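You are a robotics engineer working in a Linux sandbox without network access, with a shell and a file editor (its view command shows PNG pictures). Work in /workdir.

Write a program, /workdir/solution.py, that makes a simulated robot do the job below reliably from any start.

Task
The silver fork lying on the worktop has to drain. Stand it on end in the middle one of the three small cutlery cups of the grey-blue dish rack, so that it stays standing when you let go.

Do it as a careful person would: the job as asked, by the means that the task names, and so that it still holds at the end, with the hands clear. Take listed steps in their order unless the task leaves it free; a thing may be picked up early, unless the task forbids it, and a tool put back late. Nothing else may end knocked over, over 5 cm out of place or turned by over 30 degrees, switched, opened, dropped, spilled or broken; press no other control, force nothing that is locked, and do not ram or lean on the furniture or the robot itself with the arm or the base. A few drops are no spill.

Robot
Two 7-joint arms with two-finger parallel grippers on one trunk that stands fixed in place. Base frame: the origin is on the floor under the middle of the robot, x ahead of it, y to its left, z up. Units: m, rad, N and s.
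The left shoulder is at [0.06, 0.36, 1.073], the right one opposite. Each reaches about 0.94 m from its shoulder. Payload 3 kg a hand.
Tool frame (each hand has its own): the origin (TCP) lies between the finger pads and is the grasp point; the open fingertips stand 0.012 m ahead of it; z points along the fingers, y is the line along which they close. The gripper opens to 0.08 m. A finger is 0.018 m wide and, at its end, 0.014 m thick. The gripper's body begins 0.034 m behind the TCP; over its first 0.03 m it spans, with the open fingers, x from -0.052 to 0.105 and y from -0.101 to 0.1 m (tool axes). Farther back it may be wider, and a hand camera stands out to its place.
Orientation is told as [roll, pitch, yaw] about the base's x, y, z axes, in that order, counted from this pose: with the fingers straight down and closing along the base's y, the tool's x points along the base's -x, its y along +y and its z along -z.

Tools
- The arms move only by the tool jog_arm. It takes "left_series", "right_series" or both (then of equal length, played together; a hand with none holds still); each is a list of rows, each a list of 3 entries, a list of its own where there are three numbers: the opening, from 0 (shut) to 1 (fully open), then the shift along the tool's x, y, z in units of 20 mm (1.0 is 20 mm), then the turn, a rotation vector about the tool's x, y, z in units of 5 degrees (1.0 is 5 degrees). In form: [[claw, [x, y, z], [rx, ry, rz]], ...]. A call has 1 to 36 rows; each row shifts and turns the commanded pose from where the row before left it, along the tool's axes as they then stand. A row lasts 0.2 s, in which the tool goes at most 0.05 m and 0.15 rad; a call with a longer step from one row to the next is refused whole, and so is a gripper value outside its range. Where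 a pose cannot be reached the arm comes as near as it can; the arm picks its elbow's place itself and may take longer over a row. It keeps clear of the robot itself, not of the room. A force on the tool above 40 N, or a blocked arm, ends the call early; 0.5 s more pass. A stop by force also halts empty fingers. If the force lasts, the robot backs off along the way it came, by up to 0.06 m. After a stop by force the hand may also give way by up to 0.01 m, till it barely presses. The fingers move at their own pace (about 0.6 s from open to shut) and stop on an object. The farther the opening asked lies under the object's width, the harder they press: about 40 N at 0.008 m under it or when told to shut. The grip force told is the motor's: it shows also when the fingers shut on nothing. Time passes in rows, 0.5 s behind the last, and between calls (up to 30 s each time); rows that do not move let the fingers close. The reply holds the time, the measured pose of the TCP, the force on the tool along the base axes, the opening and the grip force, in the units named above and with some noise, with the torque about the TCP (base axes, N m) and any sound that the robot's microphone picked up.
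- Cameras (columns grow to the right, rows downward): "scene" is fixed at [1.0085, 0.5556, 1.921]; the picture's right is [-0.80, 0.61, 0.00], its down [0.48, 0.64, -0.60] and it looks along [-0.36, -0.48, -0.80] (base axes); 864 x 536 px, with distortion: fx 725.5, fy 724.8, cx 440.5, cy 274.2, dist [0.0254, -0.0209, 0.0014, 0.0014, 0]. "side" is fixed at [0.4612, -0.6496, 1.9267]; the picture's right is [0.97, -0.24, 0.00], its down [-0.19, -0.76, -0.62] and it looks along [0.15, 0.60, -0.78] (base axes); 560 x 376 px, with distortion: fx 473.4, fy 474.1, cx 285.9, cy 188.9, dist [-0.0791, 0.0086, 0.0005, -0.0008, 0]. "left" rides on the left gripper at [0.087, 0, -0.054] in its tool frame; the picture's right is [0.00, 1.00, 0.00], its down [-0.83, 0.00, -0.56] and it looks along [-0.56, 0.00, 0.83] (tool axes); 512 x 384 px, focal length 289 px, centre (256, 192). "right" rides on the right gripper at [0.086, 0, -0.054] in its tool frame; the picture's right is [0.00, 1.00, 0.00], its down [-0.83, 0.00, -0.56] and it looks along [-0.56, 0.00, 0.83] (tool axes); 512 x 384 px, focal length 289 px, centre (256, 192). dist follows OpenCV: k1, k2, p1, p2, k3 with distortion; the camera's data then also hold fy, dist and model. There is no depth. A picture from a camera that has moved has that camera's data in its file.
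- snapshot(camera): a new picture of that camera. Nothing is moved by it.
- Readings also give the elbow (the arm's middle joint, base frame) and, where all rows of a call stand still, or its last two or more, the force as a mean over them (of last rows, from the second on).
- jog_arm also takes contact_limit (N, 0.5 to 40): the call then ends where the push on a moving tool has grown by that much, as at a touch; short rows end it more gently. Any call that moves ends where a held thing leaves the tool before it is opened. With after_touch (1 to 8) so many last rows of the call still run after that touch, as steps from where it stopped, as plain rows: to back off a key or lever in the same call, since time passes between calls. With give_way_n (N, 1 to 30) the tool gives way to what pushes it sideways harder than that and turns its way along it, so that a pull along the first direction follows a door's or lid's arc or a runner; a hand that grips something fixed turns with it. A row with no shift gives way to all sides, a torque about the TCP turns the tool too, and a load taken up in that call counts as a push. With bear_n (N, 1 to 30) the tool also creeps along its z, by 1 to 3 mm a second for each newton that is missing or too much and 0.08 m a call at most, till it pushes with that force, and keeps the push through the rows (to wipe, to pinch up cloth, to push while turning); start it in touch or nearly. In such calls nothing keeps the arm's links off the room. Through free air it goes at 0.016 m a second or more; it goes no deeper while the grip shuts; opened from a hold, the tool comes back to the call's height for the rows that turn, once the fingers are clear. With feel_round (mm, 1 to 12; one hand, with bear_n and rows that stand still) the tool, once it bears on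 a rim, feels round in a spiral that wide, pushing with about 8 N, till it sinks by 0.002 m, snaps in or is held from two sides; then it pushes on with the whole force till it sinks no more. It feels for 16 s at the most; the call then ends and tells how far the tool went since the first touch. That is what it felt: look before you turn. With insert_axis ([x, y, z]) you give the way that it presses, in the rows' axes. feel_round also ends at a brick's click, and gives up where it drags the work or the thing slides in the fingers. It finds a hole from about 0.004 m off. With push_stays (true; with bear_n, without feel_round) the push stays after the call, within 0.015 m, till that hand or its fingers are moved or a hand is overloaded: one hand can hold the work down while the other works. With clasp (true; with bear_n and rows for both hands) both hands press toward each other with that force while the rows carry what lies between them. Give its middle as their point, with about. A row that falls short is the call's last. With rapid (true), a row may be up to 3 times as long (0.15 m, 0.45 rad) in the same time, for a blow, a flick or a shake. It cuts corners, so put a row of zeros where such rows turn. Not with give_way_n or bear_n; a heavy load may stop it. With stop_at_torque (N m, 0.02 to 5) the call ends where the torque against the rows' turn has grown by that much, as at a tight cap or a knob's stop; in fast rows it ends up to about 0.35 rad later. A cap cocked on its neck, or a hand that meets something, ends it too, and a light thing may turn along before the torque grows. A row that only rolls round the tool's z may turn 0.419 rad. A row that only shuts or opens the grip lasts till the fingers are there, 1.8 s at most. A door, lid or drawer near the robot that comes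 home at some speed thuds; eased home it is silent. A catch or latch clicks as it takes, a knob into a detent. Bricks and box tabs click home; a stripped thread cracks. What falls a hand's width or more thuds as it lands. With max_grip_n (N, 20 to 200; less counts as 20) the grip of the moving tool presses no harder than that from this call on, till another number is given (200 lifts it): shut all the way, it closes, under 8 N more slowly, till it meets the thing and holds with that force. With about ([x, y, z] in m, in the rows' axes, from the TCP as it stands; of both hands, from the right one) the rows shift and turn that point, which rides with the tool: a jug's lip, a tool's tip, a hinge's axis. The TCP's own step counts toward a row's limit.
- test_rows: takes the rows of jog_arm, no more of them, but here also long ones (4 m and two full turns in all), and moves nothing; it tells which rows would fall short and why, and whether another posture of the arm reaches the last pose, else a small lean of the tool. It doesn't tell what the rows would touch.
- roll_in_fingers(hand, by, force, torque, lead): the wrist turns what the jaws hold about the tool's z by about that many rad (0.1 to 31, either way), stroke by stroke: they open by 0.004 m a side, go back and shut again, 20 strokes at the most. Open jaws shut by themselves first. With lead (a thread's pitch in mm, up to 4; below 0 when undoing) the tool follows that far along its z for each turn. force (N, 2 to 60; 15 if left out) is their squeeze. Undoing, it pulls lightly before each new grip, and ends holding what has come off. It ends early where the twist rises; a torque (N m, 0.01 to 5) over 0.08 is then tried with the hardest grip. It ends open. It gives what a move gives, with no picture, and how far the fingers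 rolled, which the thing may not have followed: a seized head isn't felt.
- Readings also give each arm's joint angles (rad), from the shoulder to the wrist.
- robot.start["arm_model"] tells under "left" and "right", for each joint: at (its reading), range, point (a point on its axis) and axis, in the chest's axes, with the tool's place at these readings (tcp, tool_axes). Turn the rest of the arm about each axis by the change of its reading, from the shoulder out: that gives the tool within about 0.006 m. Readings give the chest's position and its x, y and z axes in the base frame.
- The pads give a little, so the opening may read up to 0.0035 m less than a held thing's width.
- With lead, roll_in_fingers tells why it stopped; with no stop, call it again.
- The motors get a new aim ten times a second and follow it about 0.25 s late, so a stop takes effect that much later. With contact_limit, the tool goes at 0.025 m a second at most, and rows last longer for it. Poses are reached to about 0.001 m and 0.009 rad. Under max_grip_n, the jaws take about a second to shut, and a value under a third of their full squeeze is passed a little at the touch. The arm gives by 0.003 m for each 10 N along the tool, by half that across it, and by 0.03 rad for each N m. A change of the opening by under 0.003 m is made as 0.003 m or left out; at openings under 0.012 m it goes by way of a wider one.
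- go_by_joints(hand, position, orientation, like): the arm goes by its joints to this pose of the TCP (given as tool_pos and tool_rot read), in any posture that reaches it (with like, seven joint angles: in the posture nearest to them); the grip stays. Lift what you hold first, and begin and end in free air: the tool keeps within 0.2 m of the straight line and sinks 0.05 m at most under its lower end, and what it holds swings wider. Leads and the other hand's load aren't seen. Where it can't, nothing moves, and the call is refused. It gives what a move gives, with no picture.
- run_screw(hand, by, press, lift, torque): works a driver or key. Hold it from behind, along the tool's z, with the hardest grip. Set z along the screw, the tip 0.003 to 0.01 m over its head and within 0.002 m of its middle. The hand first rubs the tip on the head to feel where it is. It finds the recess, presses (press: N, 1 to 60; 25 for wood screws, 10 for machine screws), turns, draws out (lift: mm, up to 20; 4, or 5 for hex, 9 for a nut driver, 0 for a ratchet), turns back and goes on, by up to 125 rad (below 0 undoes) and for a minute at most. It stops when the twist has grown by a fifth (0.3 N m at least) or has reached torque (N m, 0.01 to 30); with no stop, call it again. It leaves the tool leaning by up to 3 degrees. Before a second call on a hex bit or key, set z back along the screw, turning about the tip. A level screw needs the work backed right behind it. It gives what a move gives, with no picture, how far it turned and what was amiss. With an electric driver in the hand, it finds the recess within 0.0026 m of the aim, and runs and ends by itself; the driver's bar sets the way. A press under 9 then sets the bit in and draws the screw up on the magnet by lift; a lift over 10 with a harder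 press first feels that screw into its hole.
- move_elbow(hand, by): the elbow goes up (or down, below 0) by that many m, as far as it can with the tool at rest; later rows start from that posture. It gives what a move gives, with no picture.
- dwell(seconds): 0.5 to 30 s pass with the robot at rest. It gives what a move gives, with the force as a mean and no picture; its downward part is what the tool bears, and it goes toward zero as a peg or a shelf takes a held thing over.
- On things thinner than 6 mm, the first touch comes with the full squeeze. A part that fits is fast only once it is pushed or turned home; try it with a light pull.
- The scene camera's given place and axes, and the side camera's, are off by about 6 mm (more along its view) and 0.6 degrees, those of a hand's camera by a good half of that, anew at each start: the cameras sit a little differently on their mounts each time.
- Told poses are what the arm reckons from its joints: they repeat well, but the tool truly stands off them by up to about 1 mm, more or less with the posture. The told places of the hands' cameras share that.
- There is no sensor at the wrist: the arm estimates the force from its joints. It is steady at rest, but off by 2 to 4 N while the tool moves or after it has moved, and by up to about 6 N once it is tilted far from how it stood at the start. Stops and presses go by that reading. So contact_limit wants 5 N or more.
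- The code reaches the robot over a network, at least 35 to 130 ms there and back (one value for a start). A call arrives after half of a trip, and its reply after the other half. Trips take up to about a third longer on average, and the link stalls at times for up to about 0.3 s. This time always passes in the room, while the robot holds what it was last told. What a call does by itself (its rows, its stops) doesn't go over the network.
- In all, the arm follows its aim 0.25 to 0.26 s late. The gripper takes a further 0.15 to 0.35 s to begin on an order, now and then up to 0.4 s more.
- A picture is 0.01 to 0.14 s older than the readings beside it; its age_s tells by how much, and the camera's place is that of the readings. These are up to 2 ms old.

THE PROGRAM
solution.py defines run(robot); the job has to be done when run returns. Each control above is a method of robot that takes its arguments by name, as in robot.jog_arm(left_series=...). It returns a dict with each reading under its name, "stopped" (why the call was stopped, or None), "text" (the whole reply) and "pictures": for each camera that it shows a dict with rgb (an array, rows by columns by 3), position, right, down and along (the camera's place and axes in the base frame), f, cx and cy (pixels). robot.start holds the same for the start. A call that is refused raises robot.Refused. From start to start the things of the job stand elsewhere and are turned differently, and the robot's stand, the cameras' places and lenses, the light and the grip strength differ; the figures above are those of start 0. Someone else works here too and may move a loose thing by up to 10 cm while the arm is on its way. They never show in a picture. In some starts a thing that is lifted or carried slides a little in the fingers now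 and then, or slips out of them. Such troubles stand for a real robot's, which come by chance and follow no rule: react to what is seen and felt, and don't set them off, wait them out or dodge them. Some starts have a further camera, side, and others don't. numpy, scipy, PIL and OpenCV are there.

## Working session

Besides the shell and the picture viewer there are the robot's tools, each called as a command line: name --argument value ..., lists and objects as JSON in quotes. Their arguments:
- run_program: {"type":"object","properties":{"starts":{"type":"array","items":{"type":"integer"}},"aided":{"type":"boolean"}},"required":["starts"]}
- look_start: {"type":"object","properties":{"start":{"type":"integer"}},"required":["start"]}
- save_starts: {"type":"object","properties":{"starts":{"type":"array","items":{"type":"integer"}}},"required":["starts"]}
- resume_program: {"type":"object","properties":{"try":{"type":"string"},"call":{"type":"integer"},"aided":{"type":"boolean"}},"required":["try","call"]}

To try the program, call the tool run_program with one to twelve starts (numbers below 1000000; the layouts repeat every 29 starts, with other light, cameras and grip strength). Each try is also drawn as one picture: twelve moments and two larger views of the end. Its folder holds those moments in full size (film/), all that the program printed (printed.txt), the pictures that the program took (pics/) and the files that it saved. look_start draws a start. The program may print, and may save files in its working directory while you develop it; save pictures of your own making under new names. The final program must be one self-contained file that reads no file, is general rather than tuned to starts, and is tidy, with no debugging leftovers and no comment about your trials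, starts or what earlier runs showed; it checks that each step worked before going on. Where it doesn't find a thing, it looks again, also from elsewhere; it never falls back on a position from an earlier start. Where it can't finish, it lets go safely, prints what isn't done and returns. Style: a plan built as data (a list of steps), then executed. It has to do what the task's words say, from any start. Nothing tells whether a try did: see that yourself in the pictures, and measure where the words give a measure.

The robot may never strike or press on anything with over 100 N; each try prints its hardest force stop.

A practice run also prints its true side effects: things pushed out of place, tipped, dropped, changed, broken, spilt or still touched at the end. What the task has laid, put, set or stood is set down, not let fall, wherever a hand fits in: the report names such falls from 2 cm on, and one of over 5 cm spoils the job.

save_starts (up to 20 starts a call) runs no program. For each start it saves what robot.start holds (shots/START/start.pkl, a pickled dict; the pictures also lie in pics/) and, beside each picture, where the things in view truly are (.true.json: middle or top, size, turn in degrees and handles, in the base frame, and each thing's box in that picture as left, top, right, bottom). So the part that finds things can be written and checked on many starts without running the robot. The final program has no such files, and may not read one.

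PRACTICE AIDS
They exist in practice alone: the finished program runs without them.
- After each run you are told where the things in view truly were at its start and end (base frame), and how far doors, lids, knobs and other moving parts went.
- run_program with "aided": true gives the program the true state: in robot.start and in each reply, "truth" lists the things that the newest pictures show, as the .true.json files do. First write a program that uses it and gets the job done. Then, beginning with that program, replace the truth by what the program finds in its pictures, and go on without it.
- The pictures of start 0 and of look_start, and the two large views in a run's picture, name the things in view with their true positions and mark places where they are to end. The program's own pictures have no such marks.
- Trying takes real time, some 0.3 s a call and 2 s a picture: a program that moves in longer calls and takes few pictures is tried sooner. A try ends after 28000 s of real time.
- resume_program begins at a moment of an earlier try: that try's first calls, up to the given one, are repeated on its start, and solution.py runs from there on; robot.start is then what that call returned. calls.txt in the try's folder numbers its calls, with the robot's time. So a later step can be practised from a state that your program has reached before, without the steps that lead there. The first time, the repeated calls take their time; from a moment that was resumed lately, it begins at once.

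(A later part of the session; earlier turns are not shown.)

```bash
cd /workdir && cat p2_motion.py p3_plan.py
```

```text
# ---------------------------------------------------------------- arms and room

# A box with rounded upright edges.
Box = namedtuple("Box", "pose half rounding")

# The hand as rows of balls in its tool frame, in mm: from, to, radius.
HAND_ROWS = (
    ((0, -82, -55), (0, 82, -55), 23), ((0, -74, -83), (0, 74, -83), 32),
    ((9, -92, -44), (9, 92, -44), 12), ((-9, -92, -44), (-9, 92, -44), 12),
    ((-38, 0, -51), (-38, 0, -64), 21), ((92, 0, -60), (92, 0, -60), 25),
    ((35, 0, -87), (70, 0, -72), 16), ((0, -60, -120), (0, 60, -115), 30),
    ((0, 0, -135), (0, 0, -250), 50))
RISES = (0, 0, 0.025, 0.05, 0.09, 0.14)     # heights of the arches that a route may take
RESTING = np.array([0.3, 0.3, 0.0, 1.7, 0.0, 1.1, 0.0])
SEEDS = np.array([np.r_[RESTING[:4], roll, bend, twist] for twist in (-3.0, -1.5, 0.0, 1.5)
                  for roll, bend in ((0.0, 1.1), (-1.2, 0.6))])


def box(pose, low, high, rounding=0.0):
    low, high = np.array(low), np.array(high)
    return Box(pose @ frame((low + high) / 2), (high - low) / 2, rounding)


def ball_rows(rows):
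    """Balls (x, y, z, radius), in m, that fill rows given in mm."""
    balls = []
    for first, last, radius in rows:
        count = 1 + int(np.ceil(np.linalg.norm(np.subtract(last, first)) / (1.2 * radius)))
        balls.append(np.c_[np.linspace(first, last, count), np.full(count, radius)])
    return np.vstack(balls) / 1000


def finger_balls(opening):
    side = 500 * opening
    return ball_rows([((0, sign * (side + 7), 4), (0, sign * (side + 16), -28), 11)
                      for sign in (-1, 1)])


def fork_balls(pose):
    along = np.linspace(-0.092, 0.092, 13)
    return np.c_[carry(pose, spine(FORK_SHAPE, along)), half_width(FORK_SHAPE, along) + 0.002]


def placed(balls, poses):
    centres = carry(poses, balls[:, :3])
    return np.concatenate([centres, np.broadcast_to(balls[:, 3:], centres[..., :1].shape)], -1)


def clearance(balls, boxes):
    """The least gap between each set of balls and any of the boxes."""
    def outside(first, second):
        return (np.hypot(np.maximum(first, 0), np.maximum(second, 0))
                + np.minimum(np.maximum(first, second), 0))

    least = np.full(balls.shape[:-2], np.inf)
    for pose, half, rounding in boxes:
        excess = np.abs((balls[..., :3] - pose[:3, 3]) @ pose[:3, :3]) - half
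        level = outside(excess[..., 0] + rounding, excess[..., 1] + rounding) - rounding
        least = np.minimum(least, (outside(level, excess[..., 2]) - balls[..., 3]).min(-1))
    return least


HAND_BALLS = ball_rows(HAND_ROWS)


class Arm:
    """The kinematics and the bulk of one arm; its methods take many postures at once."""

    def __init__(self, start, hand):
        model = start["arm_model"][hand]
        chest = frame(start["chest position"], np.transpose(start["chest axes"]))
        self.zero = np.array(model["at"])
        self.low, self.high = np.transpose(model["range"])
        self.points = carry(chest, model["point"])
        self.axes = np.array(model["axis"]) @ chest[:3, :3].T
        self.tool = chest @ frame(model["tcp"], np.transpose(model["tool_axes"]))

    def forward(self, postures):
        """The tool's poses, and the places and axes of the joints."""
        chain = np.tile(np.eye(4), (len(postures), 1, 1))
        points, axes = [], []
        for angles, point, axis in zip((postures - self.zero).T, self.points, self.axes):
            points.append(chain[:, :3, :3] @ point + chain[:, :3, 3])
            axes.append(chain[:, :3, :3] @ axis)
            chain = displaced(chain, np.outer(angles, np.r_[0, 0, 0, axis]), point)
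        return chain @ self.tool, np.stack(points, 1), np.stack(axes, 1)

    def strain(self, postures):
        """Where each joint stands in its range, from -1 to 1."""
        return (2 * postures - self.low - self.high) / (self.high - self.low)

    def solve(self, poses, postures, rounds=50):
        """Postures that reach the poses, found from these first guesses, and whether they do."""
        for remaining in range(rounds, 0, -1):
            tools, points, axes = self.forward(postures)
            twist = Rotation.from_matrix(poses[..., :3, :3] @ tools[:, :3, :3].swapaxes(1, 2))
            error = np.c_[4 * (poses[..., :3, 3] - tools[:, :3, 3]), twist.as_rotvec()]
            columns = np.dstack([4 * np.cross(axes, tools[:, None, :3, 3] - points), axes])
            jacobian = columns.swapaxes(1, 2)
            strain = self.strain(postures)[..., None]
            ease = -(0.05 * strain + 0.3 * strain ** 7) * (remaining > 8)
            step = ease + columns @ np.linalg.solve(jacobian @ columns + 0.004 * np.eye(6),
                                                    error[..., None] - jacobian @ ease)
            step /= np.maximum(1, np.abs(step).max(1, keepdims=True) / 0.3)
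            postures = np.clip(postures + step[..., 0], self.low + 0.12, self.high - 0.12)
        return postures, np.linalg.norm(error, axis=1) < 0.004

    def reach(self, poses, near):
        """For each pose, an easy posture close to the one given, and whether there is any."""
        seeds = np.vstack([near, SEEDS])
        postures, reached = self.solve(np.repeat(poses, len(seeds), 0),
                                       np.tile(seeds, (len(poses), 1)))
        cost = (0.2 * np.linalg.norm(postures - near, axis=1) + 100 * ~reached
                + np.linalg.norm((postures - RESTING)[:, :5], axis=1)
                + 2 * np.sum(self.strain(postures) ** 8, 1) + 3 * (postures[:, 5] < 0.25))
        best = cost.reshape(-1, len(seeds)).argmin(1) + len(seeds) * np.arange(len(poses))
        return postures[best], reached[best]

    def bulk(self, postures):
        """The tool's poses, and balls that cover the hand without its fingers, and the forearm."""
        tools, points, _ = self.forward(postures)
        forearm = np.linspace(points[:, 3], points[:, 4], 6, axis=1)
        forearm = np.dstack([forearm, np.full(forearm.shape[:2], 0.08)])
        return tools, np.concatenate([placed(HAND_BALLS, tools), forearm], 1)


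class Room:
    """What has been found so far, and the space that it takes."""

    def __init__(self):
        self.rack = self.toaster = self.spoon = self.fork = None

    def free_spot(self):
        """A spot on the worktop far enough beside the rack for the hand to turn round."""
        return np.r_[self.rack[:2, 3] + (0.03, -0.315), 0]

    def fixtures(self):
        """The worktop, the wall behind it and the space of the wall cupboards."""
        if self.rack is None:
            return [box(frame(), (0, -2, 0), (2, 2, WORKTOP + 0.15))]
        foot = frame((*self.rack[:2, 3], WORKTOP))
        return [box(foot, (-0.13, -2, -1), (1, 2, 0)), box(foot, (0.34, -2, 0), (1, 2, 2)),
                box(foot, (0.15, -2, 0.47), (1, 2, 2))]

    def things(self):
        shapes = ((self.rack, (-0.039, -0.153, -RACK_HEIGHT), (0.45, 0.163, 0), 0.028),
                  (self.toaster, (-0.003, -0.215, -0.105), (0.16, 0.066, 0.085), 0.015),
                  (self.spoon, (-0.095, -0.007, 0), (0.04, 0.007, 0.018), 0.005),
                  (self.spoon, (0.035, -0.02, 0), (0.095, 0.02, 0.018), 0.015))
        return [box(*shape) for shape in shapes if shape[0] is not None]

    def gaps(self, arm, postures, tips, touching=False):
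        """The room left in each posture; tips are the balls of the fingers and their load."""
        tools, bulk = arm.bulk(postures)
        everything = self.things() + self.fixtures()
        return np.minimum(clearance(bulk, everything),
                          clearance(placed(tips, tools), self.things() if touching else everything))


def find_route(arm, room, first, last, tips, rises=RISES):
    """Postures that lead from the first to the last with room to spare, or None.

    Stops on the way keep the tool near the straight line, or on an arch over it.
    """
    ends = arm.forward(np.array([first, last]))[0][:, :3, 3]
    fewest = int(np.abs(last - first).max() / 1.0) + 1
    routes = []
    for number, rise in enumerate(rises):
        share = np.linspace(0, 1, fewest + min(2 * number, 3) + 1)[:, None]
        stops = first + share * (last - first)
        poses = arm.forward(stops)[0]
        poses[:, :3, 3] = ends[0] + share * (ends[1] - ends[0]) + rise * (Z - X / 4)
        stops[1:-1] = arm.solve(poses, stops, 14)[0][1:-1]
        path = np.linspace(stops[:-1], stops[1:], 14, axis=1).reshape(-1, 7)
        gaps = room.gaps(arm, path, tips)
        if gaps.min() >= min(0.015, gaps[0] - 0.004, gaps[-1] - 0.004):
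            return stops[1:]
        routes.append((gaps.min(), stops[1:]))
    gap, stops = max(routes, key=lambda route: route[0])
    return stops if gap > 0.004 else None


# ---------------------------------------------------------------- planning

Step = namedtuple("Step", "action arguments", defaults=[()])

# Where along the fork the fingers take it, which end the hand's camera is over (1: the tines,
# -1: the handle), and by how many degrees the hand leans away from that end.
Grip = namedtuple("Grip", "along facing tilt")

HOVER = 0.07                    # height of the look before a grasp
LIFT = 0.035                    # height at which the fork is moved over the worktop


def face_up(fork):
    return fork[2, 2] > 0


def opening_for(grip):
    return 2 * half_width(FORK_SHAPE, grip.along) + 0.018


def fingertip_level(axes):
    """The height of the TCP at which the fingertips touch the worktop."""
    return WORKTOP + 0.012 * abs(axes[2, 2]) + 0.009 * abs(axes[2, 0])


def tips_down(place, bearing, tilt):
    """The tool's pose with the fingertips on the worktop and the camera toward a bearing."""
    axes = turn(Z, bearing + 180) @ turn(Y, tilt) @ FINGERS_DOWN
    return frame((*place[:2], fingertip_level(axes)), axes)


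def grasp_pose(fork, grip):
    place = carry(fork, spine(FORK_SHAPE, [grip.along]))[0]
    return tips_down(place, heading(fork) + 90 * (1 - grip.facing), grip.tilt)


def standing_pose(rack, in_hand, bearing=5):
    """The tool's pose at which the held fork stands upright on the floor of the middle cup."""
    facing = np.sign(in_hand[0, 0])
    down = facing * in_hand[:3, 0]
    across = Y - down[1] * down
    across /= np.linalg.norm(across)
    axes = turn(Z, heading(rack) + bearing) @ np.array([np.cross(down, across), across, -down])
    low_part = carry(in_hand, spine(FORK_SHAPE, facing * np.linspace(0.03, 0.097, 12))) @ axes.T
    middle = (low_part.min(0) + low_part.max(0)) / 2
    return frame(rack[:3, 3] - (*middle[:2], low_part[:, 2].min() + CUP_DEPTH), axes)


def standing_grips(fork):
    """Grips that leave enough of the fork free to reach the cup's floor, the best first."""
    holds = ((-0.03, 1), (-0.045, 1)) if face_up(fork) else ((0.055, -1),)
    return [Grip(*hold, tilt) for hold in holds for tilt in (30, 23, 16)]


def shifting_grips(fork):
    """Grips that will do to lay the fork elsewhere, the best first."""
    places = (-0.02, -0.04, -0.06, 0.08, -0.075, -0.087) if face_up(fork) else (0.055, 0.075, -0.08)
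    return [Grip(along, facing, tilt) for along in places for tilt in (15, 0, 30, -15, 40)
            for facing in (1, -1)]


def room_to_work(arm, room, poses, openings, height=HOVER):
    """For poses on the worktop: the least gap on the way down to each, and the postures above."""
    upper, reached = arm.reach(shifted(poses, height * Z), RESTING)
    lower, follows = arm.solve(poses, upper, 20)
    gaps = [room.gaps(arm, np.linspace(first, last, 4), finger_balls(opening), touching=True).min()
            for first, last, opening in zip(upper, lower, openings)]
    smooth = np.abs(upper - lower).max(1) < 0.6
    return np.where(reached & follows & smooth, gaps, -1), upper


def room_for_grips(arm, room, choices):
    """The same for pairs of a fork's pose and a grip."""
    poses = np.array([grasp_pose(*choice) for choice in choices])
    return room_to_work(arm, room, poses, [opening_for(grip) for _, grip in choices])


def ranked(gaps):
    """The choices that leave the hand room, by that room and by their own order."""
    merit = np.minimum(gaps, 0.015) - np.linspace(0, 0.006, len(gaps))
    return [index for index in np.argsort(-merit) if gaps[index] > 0.004]


def picking_steps(grip, posture):
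    return [Step("open_to", (opening_for(grip),)),
            Step("travel", ("right", posture)),
            Step("close_in", (grip, 0.02)),
            Step("close_in", (grip, 0.006)),
            Step("feel_for_worktop"),
            Step("take_hold", (grip,)),
            Step("rise", (LIFT,))]


def standing_plan(arm, room):
    """Steps that take the fork as it lies and stand it in the cup, if the hand has the room."""
    grips = standing_grips(room.fork)
    gaps, postures = room_for_grips(arm, room, [(room.fork, grip) for grip in grips])
    for grip, gap, posture in zip(grips, gaps, postures):
        if gap > 0.012:
            return picking_steps(grip, posture) + [
                Step("carry_to_cup"), Step("aim_at_cup"), Step("lower_into_cup"),
                Step("let_go"), Step("withdraw"), Step("check_standing")]
    return None


def better_places(arm, room):
    """Poses of the fork on the free worktop; first those from which it can be stood up."""
    level = np.linalg.inv(frame((*room.fork[:2, 3], 0), turn(Z, heading(room.fork)))) @ room.fork
    places = [frame(room.free_spot() + (x, y, 0), turn(Z, heading(room.fork) + degrees)) @ level
              for degrees in sorted(range(-180, 180, 20), key=abs)
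              for x in (-0.01, 0.03) for y in (0.015, -0.015)]
    places = [place for place in places if clearance(fork_balls(place), room.things()) > 0.025]
    grip = standing_grips(room.fork)[0]
    gaps, postures = room_for_grips(arm, room, [(place, grip) for place in places])
    good = (gaps > 0.018) & (np.abs(arm.strain(postures)).max(1) < 0.8)
    nearer = [place for place in places[:24] if gap_between(place, room.fork)[0] > 0.07]
    return list(itertools.compress(places, good)) + nearer


def shifting_plan(arm, room):
    """Steps that lay the fork where the hand has room to take it well, if it can be gripped."""
    grips, places = shifting_grips(room.fork), better_places(arm, room)
    gaps, postures = room_for_grips(arm, room, [(room.fork, grip) for grip in grips])
    for index in ranked(gaps)[:6] if places else ():
        grip, grasp = grips[index], grasp_pose(room.fork, grips[index])
        tips = np.vstack([finger_balls(0.01), fork_balls(np.linalg.inv(grasp) @ room.fork)])
        first = arm.solve(shifted(grasp, LIFT * Z), postures[[index]])[0][0]
        poses = np.array([grasp_pose(place, grip) for place in places])
        there, lasts = room_to_work(arm, room, poses, [opening_for(grip)] * len(poses), LIFT)
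        for last in lasts[(there > 0.008) & (np.abs(lasts - first).max(1) < 3.3)][::2]:
            if find_route(arm, room, first, last, tips, RISES[:4]) is not None:
                return picking_steps(grip, postures[index]) + [
                    Step("travel", ("right", last, RISES[:4])), Step("lay_down"),
                    Step("let_go"), Step("rise", (HOVER,))]
    return None


def nudging_plan(arm, room):
    """Steps that push the fork sideways, with shut fingers, toward the free worktop."""
    strokes = []
    for along, skew, tilt, side in itertools.product(
            (0.005, -0.06, 0.05), (0, 30, -30, 90), (15, 30, 0, -15), (90, 270)):
        point = carry(room.fork, spine(FORK_SHAPE, [along]))[0]
        off = (room.free_spot() - point) @ room.fork[:3, 1]
        way = np.copysign(1, off) * room.fork[:3, 1]
        behind = half_width(FORK_SHAPE, along) + 0.022 + 0.005 * (skew != 0)
        strokes.append([shifted(tips_down(point + run * way, heading(room.fork) + side + skew, tilt),
                                0.006 * Z) for run in (-behind, np.clip(abs(off), 0.04, 0.08) - 0.012)])
    strokes = np.array(strokes)
    gaps, postures = room_to_work(arm, room, strokes.reshape(-1, 4, 4), [0] * 2 * len(strokes))
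    for index in ranked(gaps.reshape(-1, 2).min(1))[:1]:
        first, last = strokes[index]
        return [Step("open_to", (0,)), Step("travel", ("right", postures[2 * index])),
                Step("check_lying"), Step("stroke", (first,)), Step("stroke", (last,)),
                Step("stroke", (0.9 * last + 0.1 * first,)), Step("rise", (HOVER,))]
    return None
```

```bash
cd /workdir && cat p4_job.py dev_log.py dev_truth.py ds.py sh.py t7.py t12.py lay.py
```

```text
# ---------------------------------------------------------------- doing

def camera_over(place, bearing, dip):
    """The tool's pose that has its camera at a place, looking along a bearing and dip down."""
    axes = turn(Z, bearing) @ turn(Y, dip - 56) @ FINGERS_DOWN
    return frame(np.asarray(place) - axes @ CAMERA_MOUNT, axes)


class Job:
    """The robot, what it knows, and the actions that steps can name."""

    def __init__(self, robot):
        self.robot, self.readings = robot, robot.start
        self.arms = {hand: Arm(robot.start, hand) for hand in HANDS}
        self.mount_errors = {hand: mount_error(robot.start["pictures"][hand], self.pose(hand))
                             for hand in HANDS}
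        self.room = Room()
        self.opening = FULL_OPENING
        self.grip = self.in_hand = None
        self.done = False

    def execute(self, plan):
        for action, arguments in plan:
            getattr(self, action)(*arguments)

    # Readings and plain moves.

    def pose(self, hand="right"):
        axes = Rotation.from_euler("xyz", self.readings[hand + "_tool_rot"]).as_matrix()
        return frame(self.readings[hand + "_tool_pos"], axes @ FINGERS_DOWN)

    def posture(self, hand="right"):
        return np.array(self.readings[hand + "_joint angles"])

    def width(self, hand="right"):
        return self.readings[hand + "_gripper_width"]

    def command(self, control, **arguments):
        """Make a call, see that the fork is still held, and tell whether the call was stopped."""
        try:
            self.readings = control(**arguments)
        except self.robot.Refused as refusal:
            raise Setback(f"a move was refused ({refusal})") from None
        if self.in_hand is not None and self.width() < EMPTY:
            self.in_hand = None
            raise Setback("the fork slipped out of the fingers")
        return bool(self.readings["stopped"])

    def slide(self, goal, stride=0.025, **guards):
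        """Move the right tool in a straight line; tell whether something stopped it."""
        way = np.linalg.inv(self.pose()) @ goal
        twist = Rotation.from_matrix(way[:3, :3]).as_rotvec()
        count = max(np.linalg.norm(way[:3, 3]) / stride, np.linalg.norm(twist) / 0.08)
        count = min(int(count) + 1, 36)
        rows = [[self.opening / FULL_OPENING,
                 (Rotation.from_rotvec(-twist * k / count).apply(way[:3, 3]) / count / 0.02).tolist(),
                 (np.degrees(twist) / count / 5).tolist()] for k in range(count)]
        return self.command(self.robot.jog_arm, right_series=rows, **guards)

    def open_to(self, opening):
        self.opening = opening
        self.command(self.robot.jog_arm,
                     right_series=[[opening / FULL_OPENING, [0, 0, 0], [0, 0, 0]]] * 3)

    def rise(self, height):
        self.slide(shifted(self.pose(), height * Z), 0.015)

    def tips(self, hand="right"):
        fingers = finger_balls(self.width(hand))
        loaded = hand == "right" and self.in_hand is not None
        return np.vstack([fingers, fork_balls(self.in_hand)]) if loaded else fingers

    def travel(self, hand, posture):
        arm = self.arms[hand]
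        route = find_route(arm, self.room, self.posture(hand), posture, self.tips(hand))
        if route is None:
            raise Setback("there is no free way for the arm")
        for stop, pose in zip(route, arm.forward(route)[0]):
            angles = Rotation.from_matrix(pose[:3, :3] @ FINGERS_DOWN).as_euler("xyz")
            self.command(self.robot.go_by_joints, hand=hand, position=pose[:3, 3].tolist(),
                         orientation=angles.tolist(), like=stop.tolist())
            if gap_between(self.pose(hand), pose)[0] > 0.02:
                raise Setback("the arm did not get where it was sent")

    def move_to(self, hand, pose):
        postures, reached = self.arms[hand].reach(pose[None], self.posture(hand))
        if not reached[0]:
            raise Setback("a pose is out of reach")
        self.travel(hand, postures[0])

    def look(self, hand):
        picture = self.robot.snapshot(camera=hand)["pictures"][hand]
        return View(picture, self.pose(hand), self.width(hand), self.mount_errors[hand])

    # Finding things.

    def find_rack(self):
        views = []
        for place in RACK_LOOKS:
            self.move_to("left", camera_over(place, 0, 56))
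            views = views[-1:] + [self.look("left")]
            match = match_rack(views[-1:])
            if match.score > 0.58:
                self.room.rack = match.pose
                return
        raise Setback("the dish rack was not found")

    def watch_cup(self):
        self.move_to("left", camera_over(self.room.rack[:3, 3] + (-0.13, 0.23, 0.19), -60, 28))
        self.look("left")

    def survey(self):
        for offset, bearing, dip in WORKTOP_LOOKS:
            self.move_to("right", camera_over(self.room.rack[:3, 3] + offset, bearing, dip))
            self.look("right")

    def track_fork(self):
        self.look("right")

    def track_in_hand(self):
        self.look("right"), self.look("left")

    # Taking the fork and laying it down.

    def close_in(self, grip, height):
        self.track_fork()
        if self.slide(shifted(grasp_pose(self.room.fork, grip), height * Z), contact_limit=8):
            raise Setback("the hand met something on its way down")

    def feel_for_worktop(self):
        here = self.pose()
        goal = shifted(here, (fingertip_level(here[:3, :3]) - here[2, 3]) * Z)
        self.slide(shifted(goal, -0.003 * Z), 0.001, contact_limit=5)
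        if self.pose()[2, 3] > goal[2, 3] + 0.0025:
            raise Setback("the fingers came down on something")
        self.slide(shifted(goal, 0.0008 * Z))

    def take_hold(self, grip):
        self.track_fork()
        self.open_to(0)
        if abs(self.width() - 2 * half_width(FORK_SHAPE, grip.along)) > 0.005:
            raise Setback("the fingers did not close on the fork")
        self.grip = grip
        self.in_hand = np.linalg.inv(self.pose()) @ self.room.fork
        self.in_hand[1, 3] = 0

    def lay_down(self):
        here = self.pose()
        goal = shifted(here, (fingertip_level(here[:3, :3]) + 0.001 - here[2, 3]) * Z)
        self.slide(goal, 0.004, contact_limit=6)

    def let_go(self):
        self.in_hand = None
        self.open_to(min(self.width() + 0.024, FULL_OPENING))

    # Standing it in the cup.

    def over_cup(self):
        return shifted(standing_pose(self.room.rack, self.in_hand), (CUP_DEPTH + 0.025) * Z)

    def carry_to_cup(self):
        self.track_fork()
        self.move_to("right", self.over_cup())

    def aim_at_cup(self):
        self.track_in_hand()
        self.slide(self.over_cup())

    def lower_into_cup(self):
        goal = standing_pose(self.room.rack, self.in_hand)
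        if not self.slide(shifted(goal, 0.06 * Z), 0.005, contact_limit=6):
            self.track_in_hand()
            if not self.slide(shifted(goal, 0.008 * Z), 0.005, contact_limit=6):
                self.slide(shifted(goal, -0.004 * Z), 0.001, contact_limit=5)
        self.track_in_hand()
        if self.pose()[2, 3] > goal[2, 3] + 0.015:
            raise Setback("the fork caught before it reached the cup's floor")

    def withdraw(self):
        self.track_in_hand()
        self.slide(self.pose() @ frame(-0.09 * Z), 0.015)

    def check_standing(self):
        self.track_in_hand()
        self.done = True

    def recover(self):
        pass


def run(robot):
    job = Job(robot)
    job.execute([Step("find_rack"), Step("watch_cup")])
    for _ in range(4):
        try:
            job.execute([Step("survey")])
            arm = job.arms["right"]
            job.execute(standing_plan(arm, job.room) or shifting_plan(arm, job.room) or [])
        except Setback as setback:
            print(setback)
            job.look("right"), job.look("left")
            if job.in_hand is not None:
                return
            job.open_to(0.04)
            job.rise(0.06)
        if job.done:
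            return


# ======== development hooks
import pickle, time
LOG = []
import builtins
_DEV = open('dev.txt', 'w')
def dprint(*a):
    builtins.print(*a, file=_DEV); _DEV.flush()
def print(*a):
    builtins.print(*a); dprint('PRINT', *a)
def _fork(r):
    return next((t for t in r.get('truth', []) if t['name'] == 'fork'), None)
_cmd, _look, _run = Job.command, Job.look, run
def _execute(self, plan):
    for action, arguments in plan:
        self.action = action
        dprint('STEP', action, [np.round(a, 2).tolist() if isinstance(a, np.ndarray) and a.ndim == 1 else a for a in arguments if not (isinstance(a, np.ndarray) and a.ndim > 1)])
        getattr(self, action)(*arguments)
def _command(self, control, **kw):
    try:
        return _cmd(self, control, **kw)
    finally:
        r = self.readings; h = kw.get('hand', 'right')
        dprint('   t=%.1f' % r['t'], 'go' if 'like' in kw else 'jog', h[0], r[h + '_tool_pos'], r[h + '_tool_rot'], 'q', np.round(r[h + '_joint angles'], 2).tolist(), 'dq %.2f' % np.abs(np.array(kw['like']) - r[h + '_joint angles']).max() if 'like' in kw else '', 'F', r[h + '_wrist_force'], 'w', r[h + '_gripper_width'], r['stopped'] or '', [k for k in ('sound',) if k in r and r[k]] and r['sound'] or '')
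def _look2(self, hand):
    r = self.robot.snapshot(camera=hand); pic = r['pictures'][hand]
    self.truth = r.get('truth', [])
    LOG.append(dict(hand=hand, action=getattr(self, 'action', ''), picture=pic, tool=self.pose(hand), width=self.width(hand), error=self.mount_errors[hand], truth=self.truth, right=self.pose(), right_width=self.width(), in_hand=self.in_hand, room=dict(vars(self.room))))
    f = _fork(r)
    dprint('   look', len(LOG) - 1, hand, f and {k: f[k] for k in f if k in ('centre', 'yaw', 'tilt', 'foot_top_z')})
    return View(pic, self.pose(hand), self.width(hand), self.mount_errors[hand])
Job.execute, Job.command, Job.look = _execute, _command, _look2
def run(robot):
    try:
        _run(robot)
    finally:
        pickle.dump(LOG, open('log.pkl', 'wb'))
def _true_fork(self):
    f = next((t for t in self.truth if t['name'] == 'fork'), None)
    if f: return frame((*f['centre'][:2], WORKTOP), turn(Z, f['yaw']))
_survey = Job.survey
def _survey2(self):
    c = self.room.rack[:3, 3] * (1, 1, 0)
    self.room.toaster = frame(c + [.156, -.447, 1.005]); self.room.spoon = frame(c + [.022, -.476, .9])
    _survey(self); self.room.fork = _true_fork(self)
def _track2(self):
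    self.look('right'); f = _true_fork(self)
    if self.in_hand is None and f is not None:
        d, a = gap_between(f, self.room.fork); self.room.fork = f
        if d > .012 or a > 8: raise Setback('the fork has moved')
Job.survey, Job.track_fork = _survey2, _track2
import pickle,glob,time,sys
exec(''.join(open(f).read() for f in ('p0_head.py','p1_vision.py','p2_motion.py','p3_plan.py')))
np.set_printoptions(precision=1,suppress=True,linewidth=200)
from mont import mont
def logs(pat='0*'):
    for f in sorted(glob.glob(f'runs/{pat}/log.pkl')):
        if int(f[5:8])>=8:
            L=pickle.load(open(f,'rb'))
            if L and 'mount' not in L[0]:
                import json
                M={}
                for h in HANDS:
                    j=json.load(open(f.replace('log.pkl',f'pics/000_{h}.json')));j['rgb']=cv2.imread(f.replace('log.pkl',f'pics/000_{h}.png'))[...,::-1].copy()
                    M[h]=j
                s=int(f.split('start')[1].split('/')[0]);d=pickle.load(open(f'shots/{s}/start.pkl','rb'))
                M={h:camera_mount(d['pictures'][h],frame(d[h+'_tool_pos'],Rotation.from_euler('xyz',d[h+'_tool_rot']).as_matrix()@FINGERS_DOWN)) for h in HANDS}
                for e in L: e['mount']=M[e['hand']]
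                pickle.dump(L,open(f,'wb'))
            yield f.split('/')[1],L
def view(e): return View(e['picture'],e['tool'],e['mount'],e['width'])
def thing(e,n): return next((t for t in e['truth'] if t['name']==n),None)
def tfork(e):
    f=thing(e,'fork');return None if f is None else frame((*f['centre'][:2],.9),turn(Z,f['yaw']))
def surveys(pat='0*'):
    for n,L in logs(pat):
        k=0
        while k<len(L):
            if L[k]['action']=='survey':
                j=k
                while j<len(L) and L[j]['action']=='survey': j+=1
                yield n,k,L[k:j];k=j
            else: k+=1
def err(p,t):
    d=np.linalg.inv(t)@p;return np.r_[d[:2,3]*1e3,heading(d)]
def draw(v,items,scale=1,gamma=.7):
    im=cv2.resize((255*(v.rgb[...,::-1]/255.)**gamma).astype(np.uint8),None,fx=scale,fy=scale,interpolation=cv2.INTER_CUBIC)
    for shape,pose,col in items:
        for u in (v.pixels(carry(pose,shape.points[shape.weights>0]))+.5)*scale:
            if abs(u).max()<5000: cv2.circle(im,tuple(u.astype(int)),0 if scale<2 else 1,col,-1)
    return im
import pickle,sys,cv2,numpy as np
from mont import mont
L=pickle.load(open(f'runs/{sys.argv[1]}/log.pkl','rb'));idx=list(map(int,sys.argv[3:])) or range(len(L));ims=[]
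for k in idx:
    i=(255*(L[k]['picture']['rgb'][...,::-1]/255.)**.8).astype(np.uint8);cv2.putText(i,f"{k} {L[k]['hand']} {L[k]['action']}",(5,20),0,.7,(0,255,255),2);ims.append(i)
o=mont(ims,int(sys.argv[2]));f=min(1,1600/o.shape[1]);cv2.imwrite('v/a.png',cv2.resize(o,None,fx=f,fy=f,interpolation=cv2.INTER_AREA))
import pickle,time,sys
exec(''.join(open(f).read() for f in ('p0_head.py','p1_vision.py','p2_motion.py','p3_plan.py')))
from lay import truth,cup
np.set_printoptions(precision=2,suppress=True,linewidth=200)
def mkroom(c,f,yaw):
    room=Room();room.rack=frame(c+[0,0,.085]);room.toaster=frame(c*[1,1,0]+[.156,-.447,1.005]);room.spoon=frame(c*[1,1,0]+[.022,-.476,.9])
    room.fork=frame((*f[:2],.9),turn(Z,yaw));return room
if __name__=='__main__':
  for s in range(29):
    d=pickle.load(open(f'shots/{s}/start.pkl','rb'));T=truth(s);c=cup(T);t=time.time()
    arm=Arm(d,'right');room=mkroom(c,T['fork']['centre'],T['fork']['yaw'])
    p=standing_plan(arm,room);k='direct'
    if p is None: p=shifting_plan(arm,room);k='shift'
    if p is None: print(s,'NONE',time.time()-t);continue
    g=p[2].arguments[0];q=p[1].arguments[1];gap=room_for_grips(arm,room,[(room.fork,g)])[0]
    txt=''
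    if k=='direct':
        ih=np.linalg.inv(grasp_pose(room.fork,g))@room.fork;S=standing_pose(room.rack,ih);H=shifted(S,.11*Z)
        q0=arm.solve(shifted(grasp_pose(room.fork,g),LIFT*Z),q[None])[0][0]
        qh,ok=arm.reach(H[None],q0);qs,ok2=arm.solve(S,qh,40);tips=np.vstack([finger_balls(.01),fork_balls(ih)])
        r=find_route(arm,room,q0,qh[0],tips)
        txt=f'{qh[0]} {qs[0]-qh[0]} {ok} {ok2} gap {room.gaps(arm,qs,finger_balls(.03))*1e3} legs {None if r is None else len(r)}'
    else:
        P=arm.forward(p[7].arguments[1][None])[0][0];ih=np.linalg.inv(grasp_pose(room.fork,g))@room.fork;F=P@ih;txt=f'to {F[:2,3]-c[:2]} {heading(F):.0f}'
    print(s,T['fork']['yaw'],k,tuple(g),gap*1e3,q,txt,'%.1fs'%(time.time()-t))
import sys
exec(open('t7.py').read().split("if __name__")[0])
rng=np.random.default_rng(int(sys.argv[1]));im=np.full((900,1000,3),255,np.uint8)
P=lambda x,y:(int(100-y*1400),int(600-x*1400))
cv2.rectangle(im,P(-.0385,-.1525),P(.45,.1625),(200,100,0),2);cv2.rectangle(im,P(.156,-.659),P(.312,-.383),(0,0,0),2);cv2.line(im,P(-.072,-.476),P(.116,-.476),(0,150,0),4);cv2.line(im,P(-.1,.1),P(-.1,-.7),(0,0,0),1)
cnt={};N=0;bad=[]
while N<int(sys.argv[2]):
    s=rng.integers(29);d=pickle.load(open(f'shots/{s}/start.pkl','rb'));T=truth(s);c=cup(T)
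    a=rng.uniform(0,6.28);f=np.array(T['fork']['centre'])+rng.uniform(.03,.1)*np.array([np.cos(a),np.sin(a),0]);yaw=T['fork']['yaw']+rng.uniform(-12,12)
    room=mkroom(c,f,yaw);arm=Arm(d,'right')
    if clearance(fork_balls(room.fork),room.things())<.005 or f[0]-c[0]<-.075: continue
    N+=1;k='direct';p=standing_plan(arm,room)
    if p is None: k='shift';p=shifting_plan(arm,room)
    if p is None and 'nudging_plan' in globals(): k='nudge';p=nudging_plan(arm,room)
    if p is None: k='none'
    if k in('none','nudge'): bad.append((int(s),f,yaw))
    cnt[k]=cnt.get(k,0)+1
    e=carry(room.fork,[[-.097,0,0],[.097,0,0]])[:,:2]-c[:2];col={'direct':(210,210,210),'shift':(200,230,180),'none':(0,0,255),'nudge':(255,0,255)}[k]
    cv2.line(im,P(*e[0]),P(*e[1]),col,1+(k in('none','nudge')));cv2.circle(im,P(*e[1]),4,col,-1)
print(cnt);cv2.imwrite(f'v/cov{sys.argv[1]}.png',im);pickle.dump(bad,open(f'v/bad{sys.argv[1]}.pkl','wb'))
import pickle,json,glob,os,numpy as np
def truth(s):
    T={}
    for f in glob.glob(f'/workdir/shots/{s}/pics/*.true.json'):
        for x in json.load(open(f))['things']: T[x['name']]=x
    return T
def cup(T):
    if 'second cutlery cup' in T: return np.array(T['second cutlery cup']['top'])
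    k=T['waste knob']['centre']; return np.array([k[0]-.001,k[1]-.325,.903])
if __name__=='__main__':
    import cv2
    im=np.full((900,1000,3),255,np.uint8)
    P=lambda x,y:(int(250-y*1000),int(600-x*1000))
    cv2.rectangle(im,P(-.0385,-.1525),P(.45,.1625),(200,100,0),2)
    cv2.rectangle(im,P(.156,-.659),P(.312,-.383),(0,0,0),2)
    cv2.line(im,P(-.072,-.476),P(.116,-.476),(0,150,0),4)
    for s in range(29):
        T=truth(s);c=cup(T);f=T['fork'];r=np.array(f['centre'])-c
        print(s,c[:2],r[:2].round(3),f['yaw'])
        d=np.array([np.cos(np.radians(f['yaw'])),np.sin(np.radians(f['yaw']))])*.0975
        cv2.line(im,P(*(r[:2]-d)),P(*(r[:2]+d)),(100,100,100),1);cv2.circle(im,P(*(r[:2]+d)),4,(0,0,255),-1);cv2.putText(im,str(s),P(*r[:2]),0,.4,(255,0,0))
    cv2.imwrite('v/lay.png',im)
```

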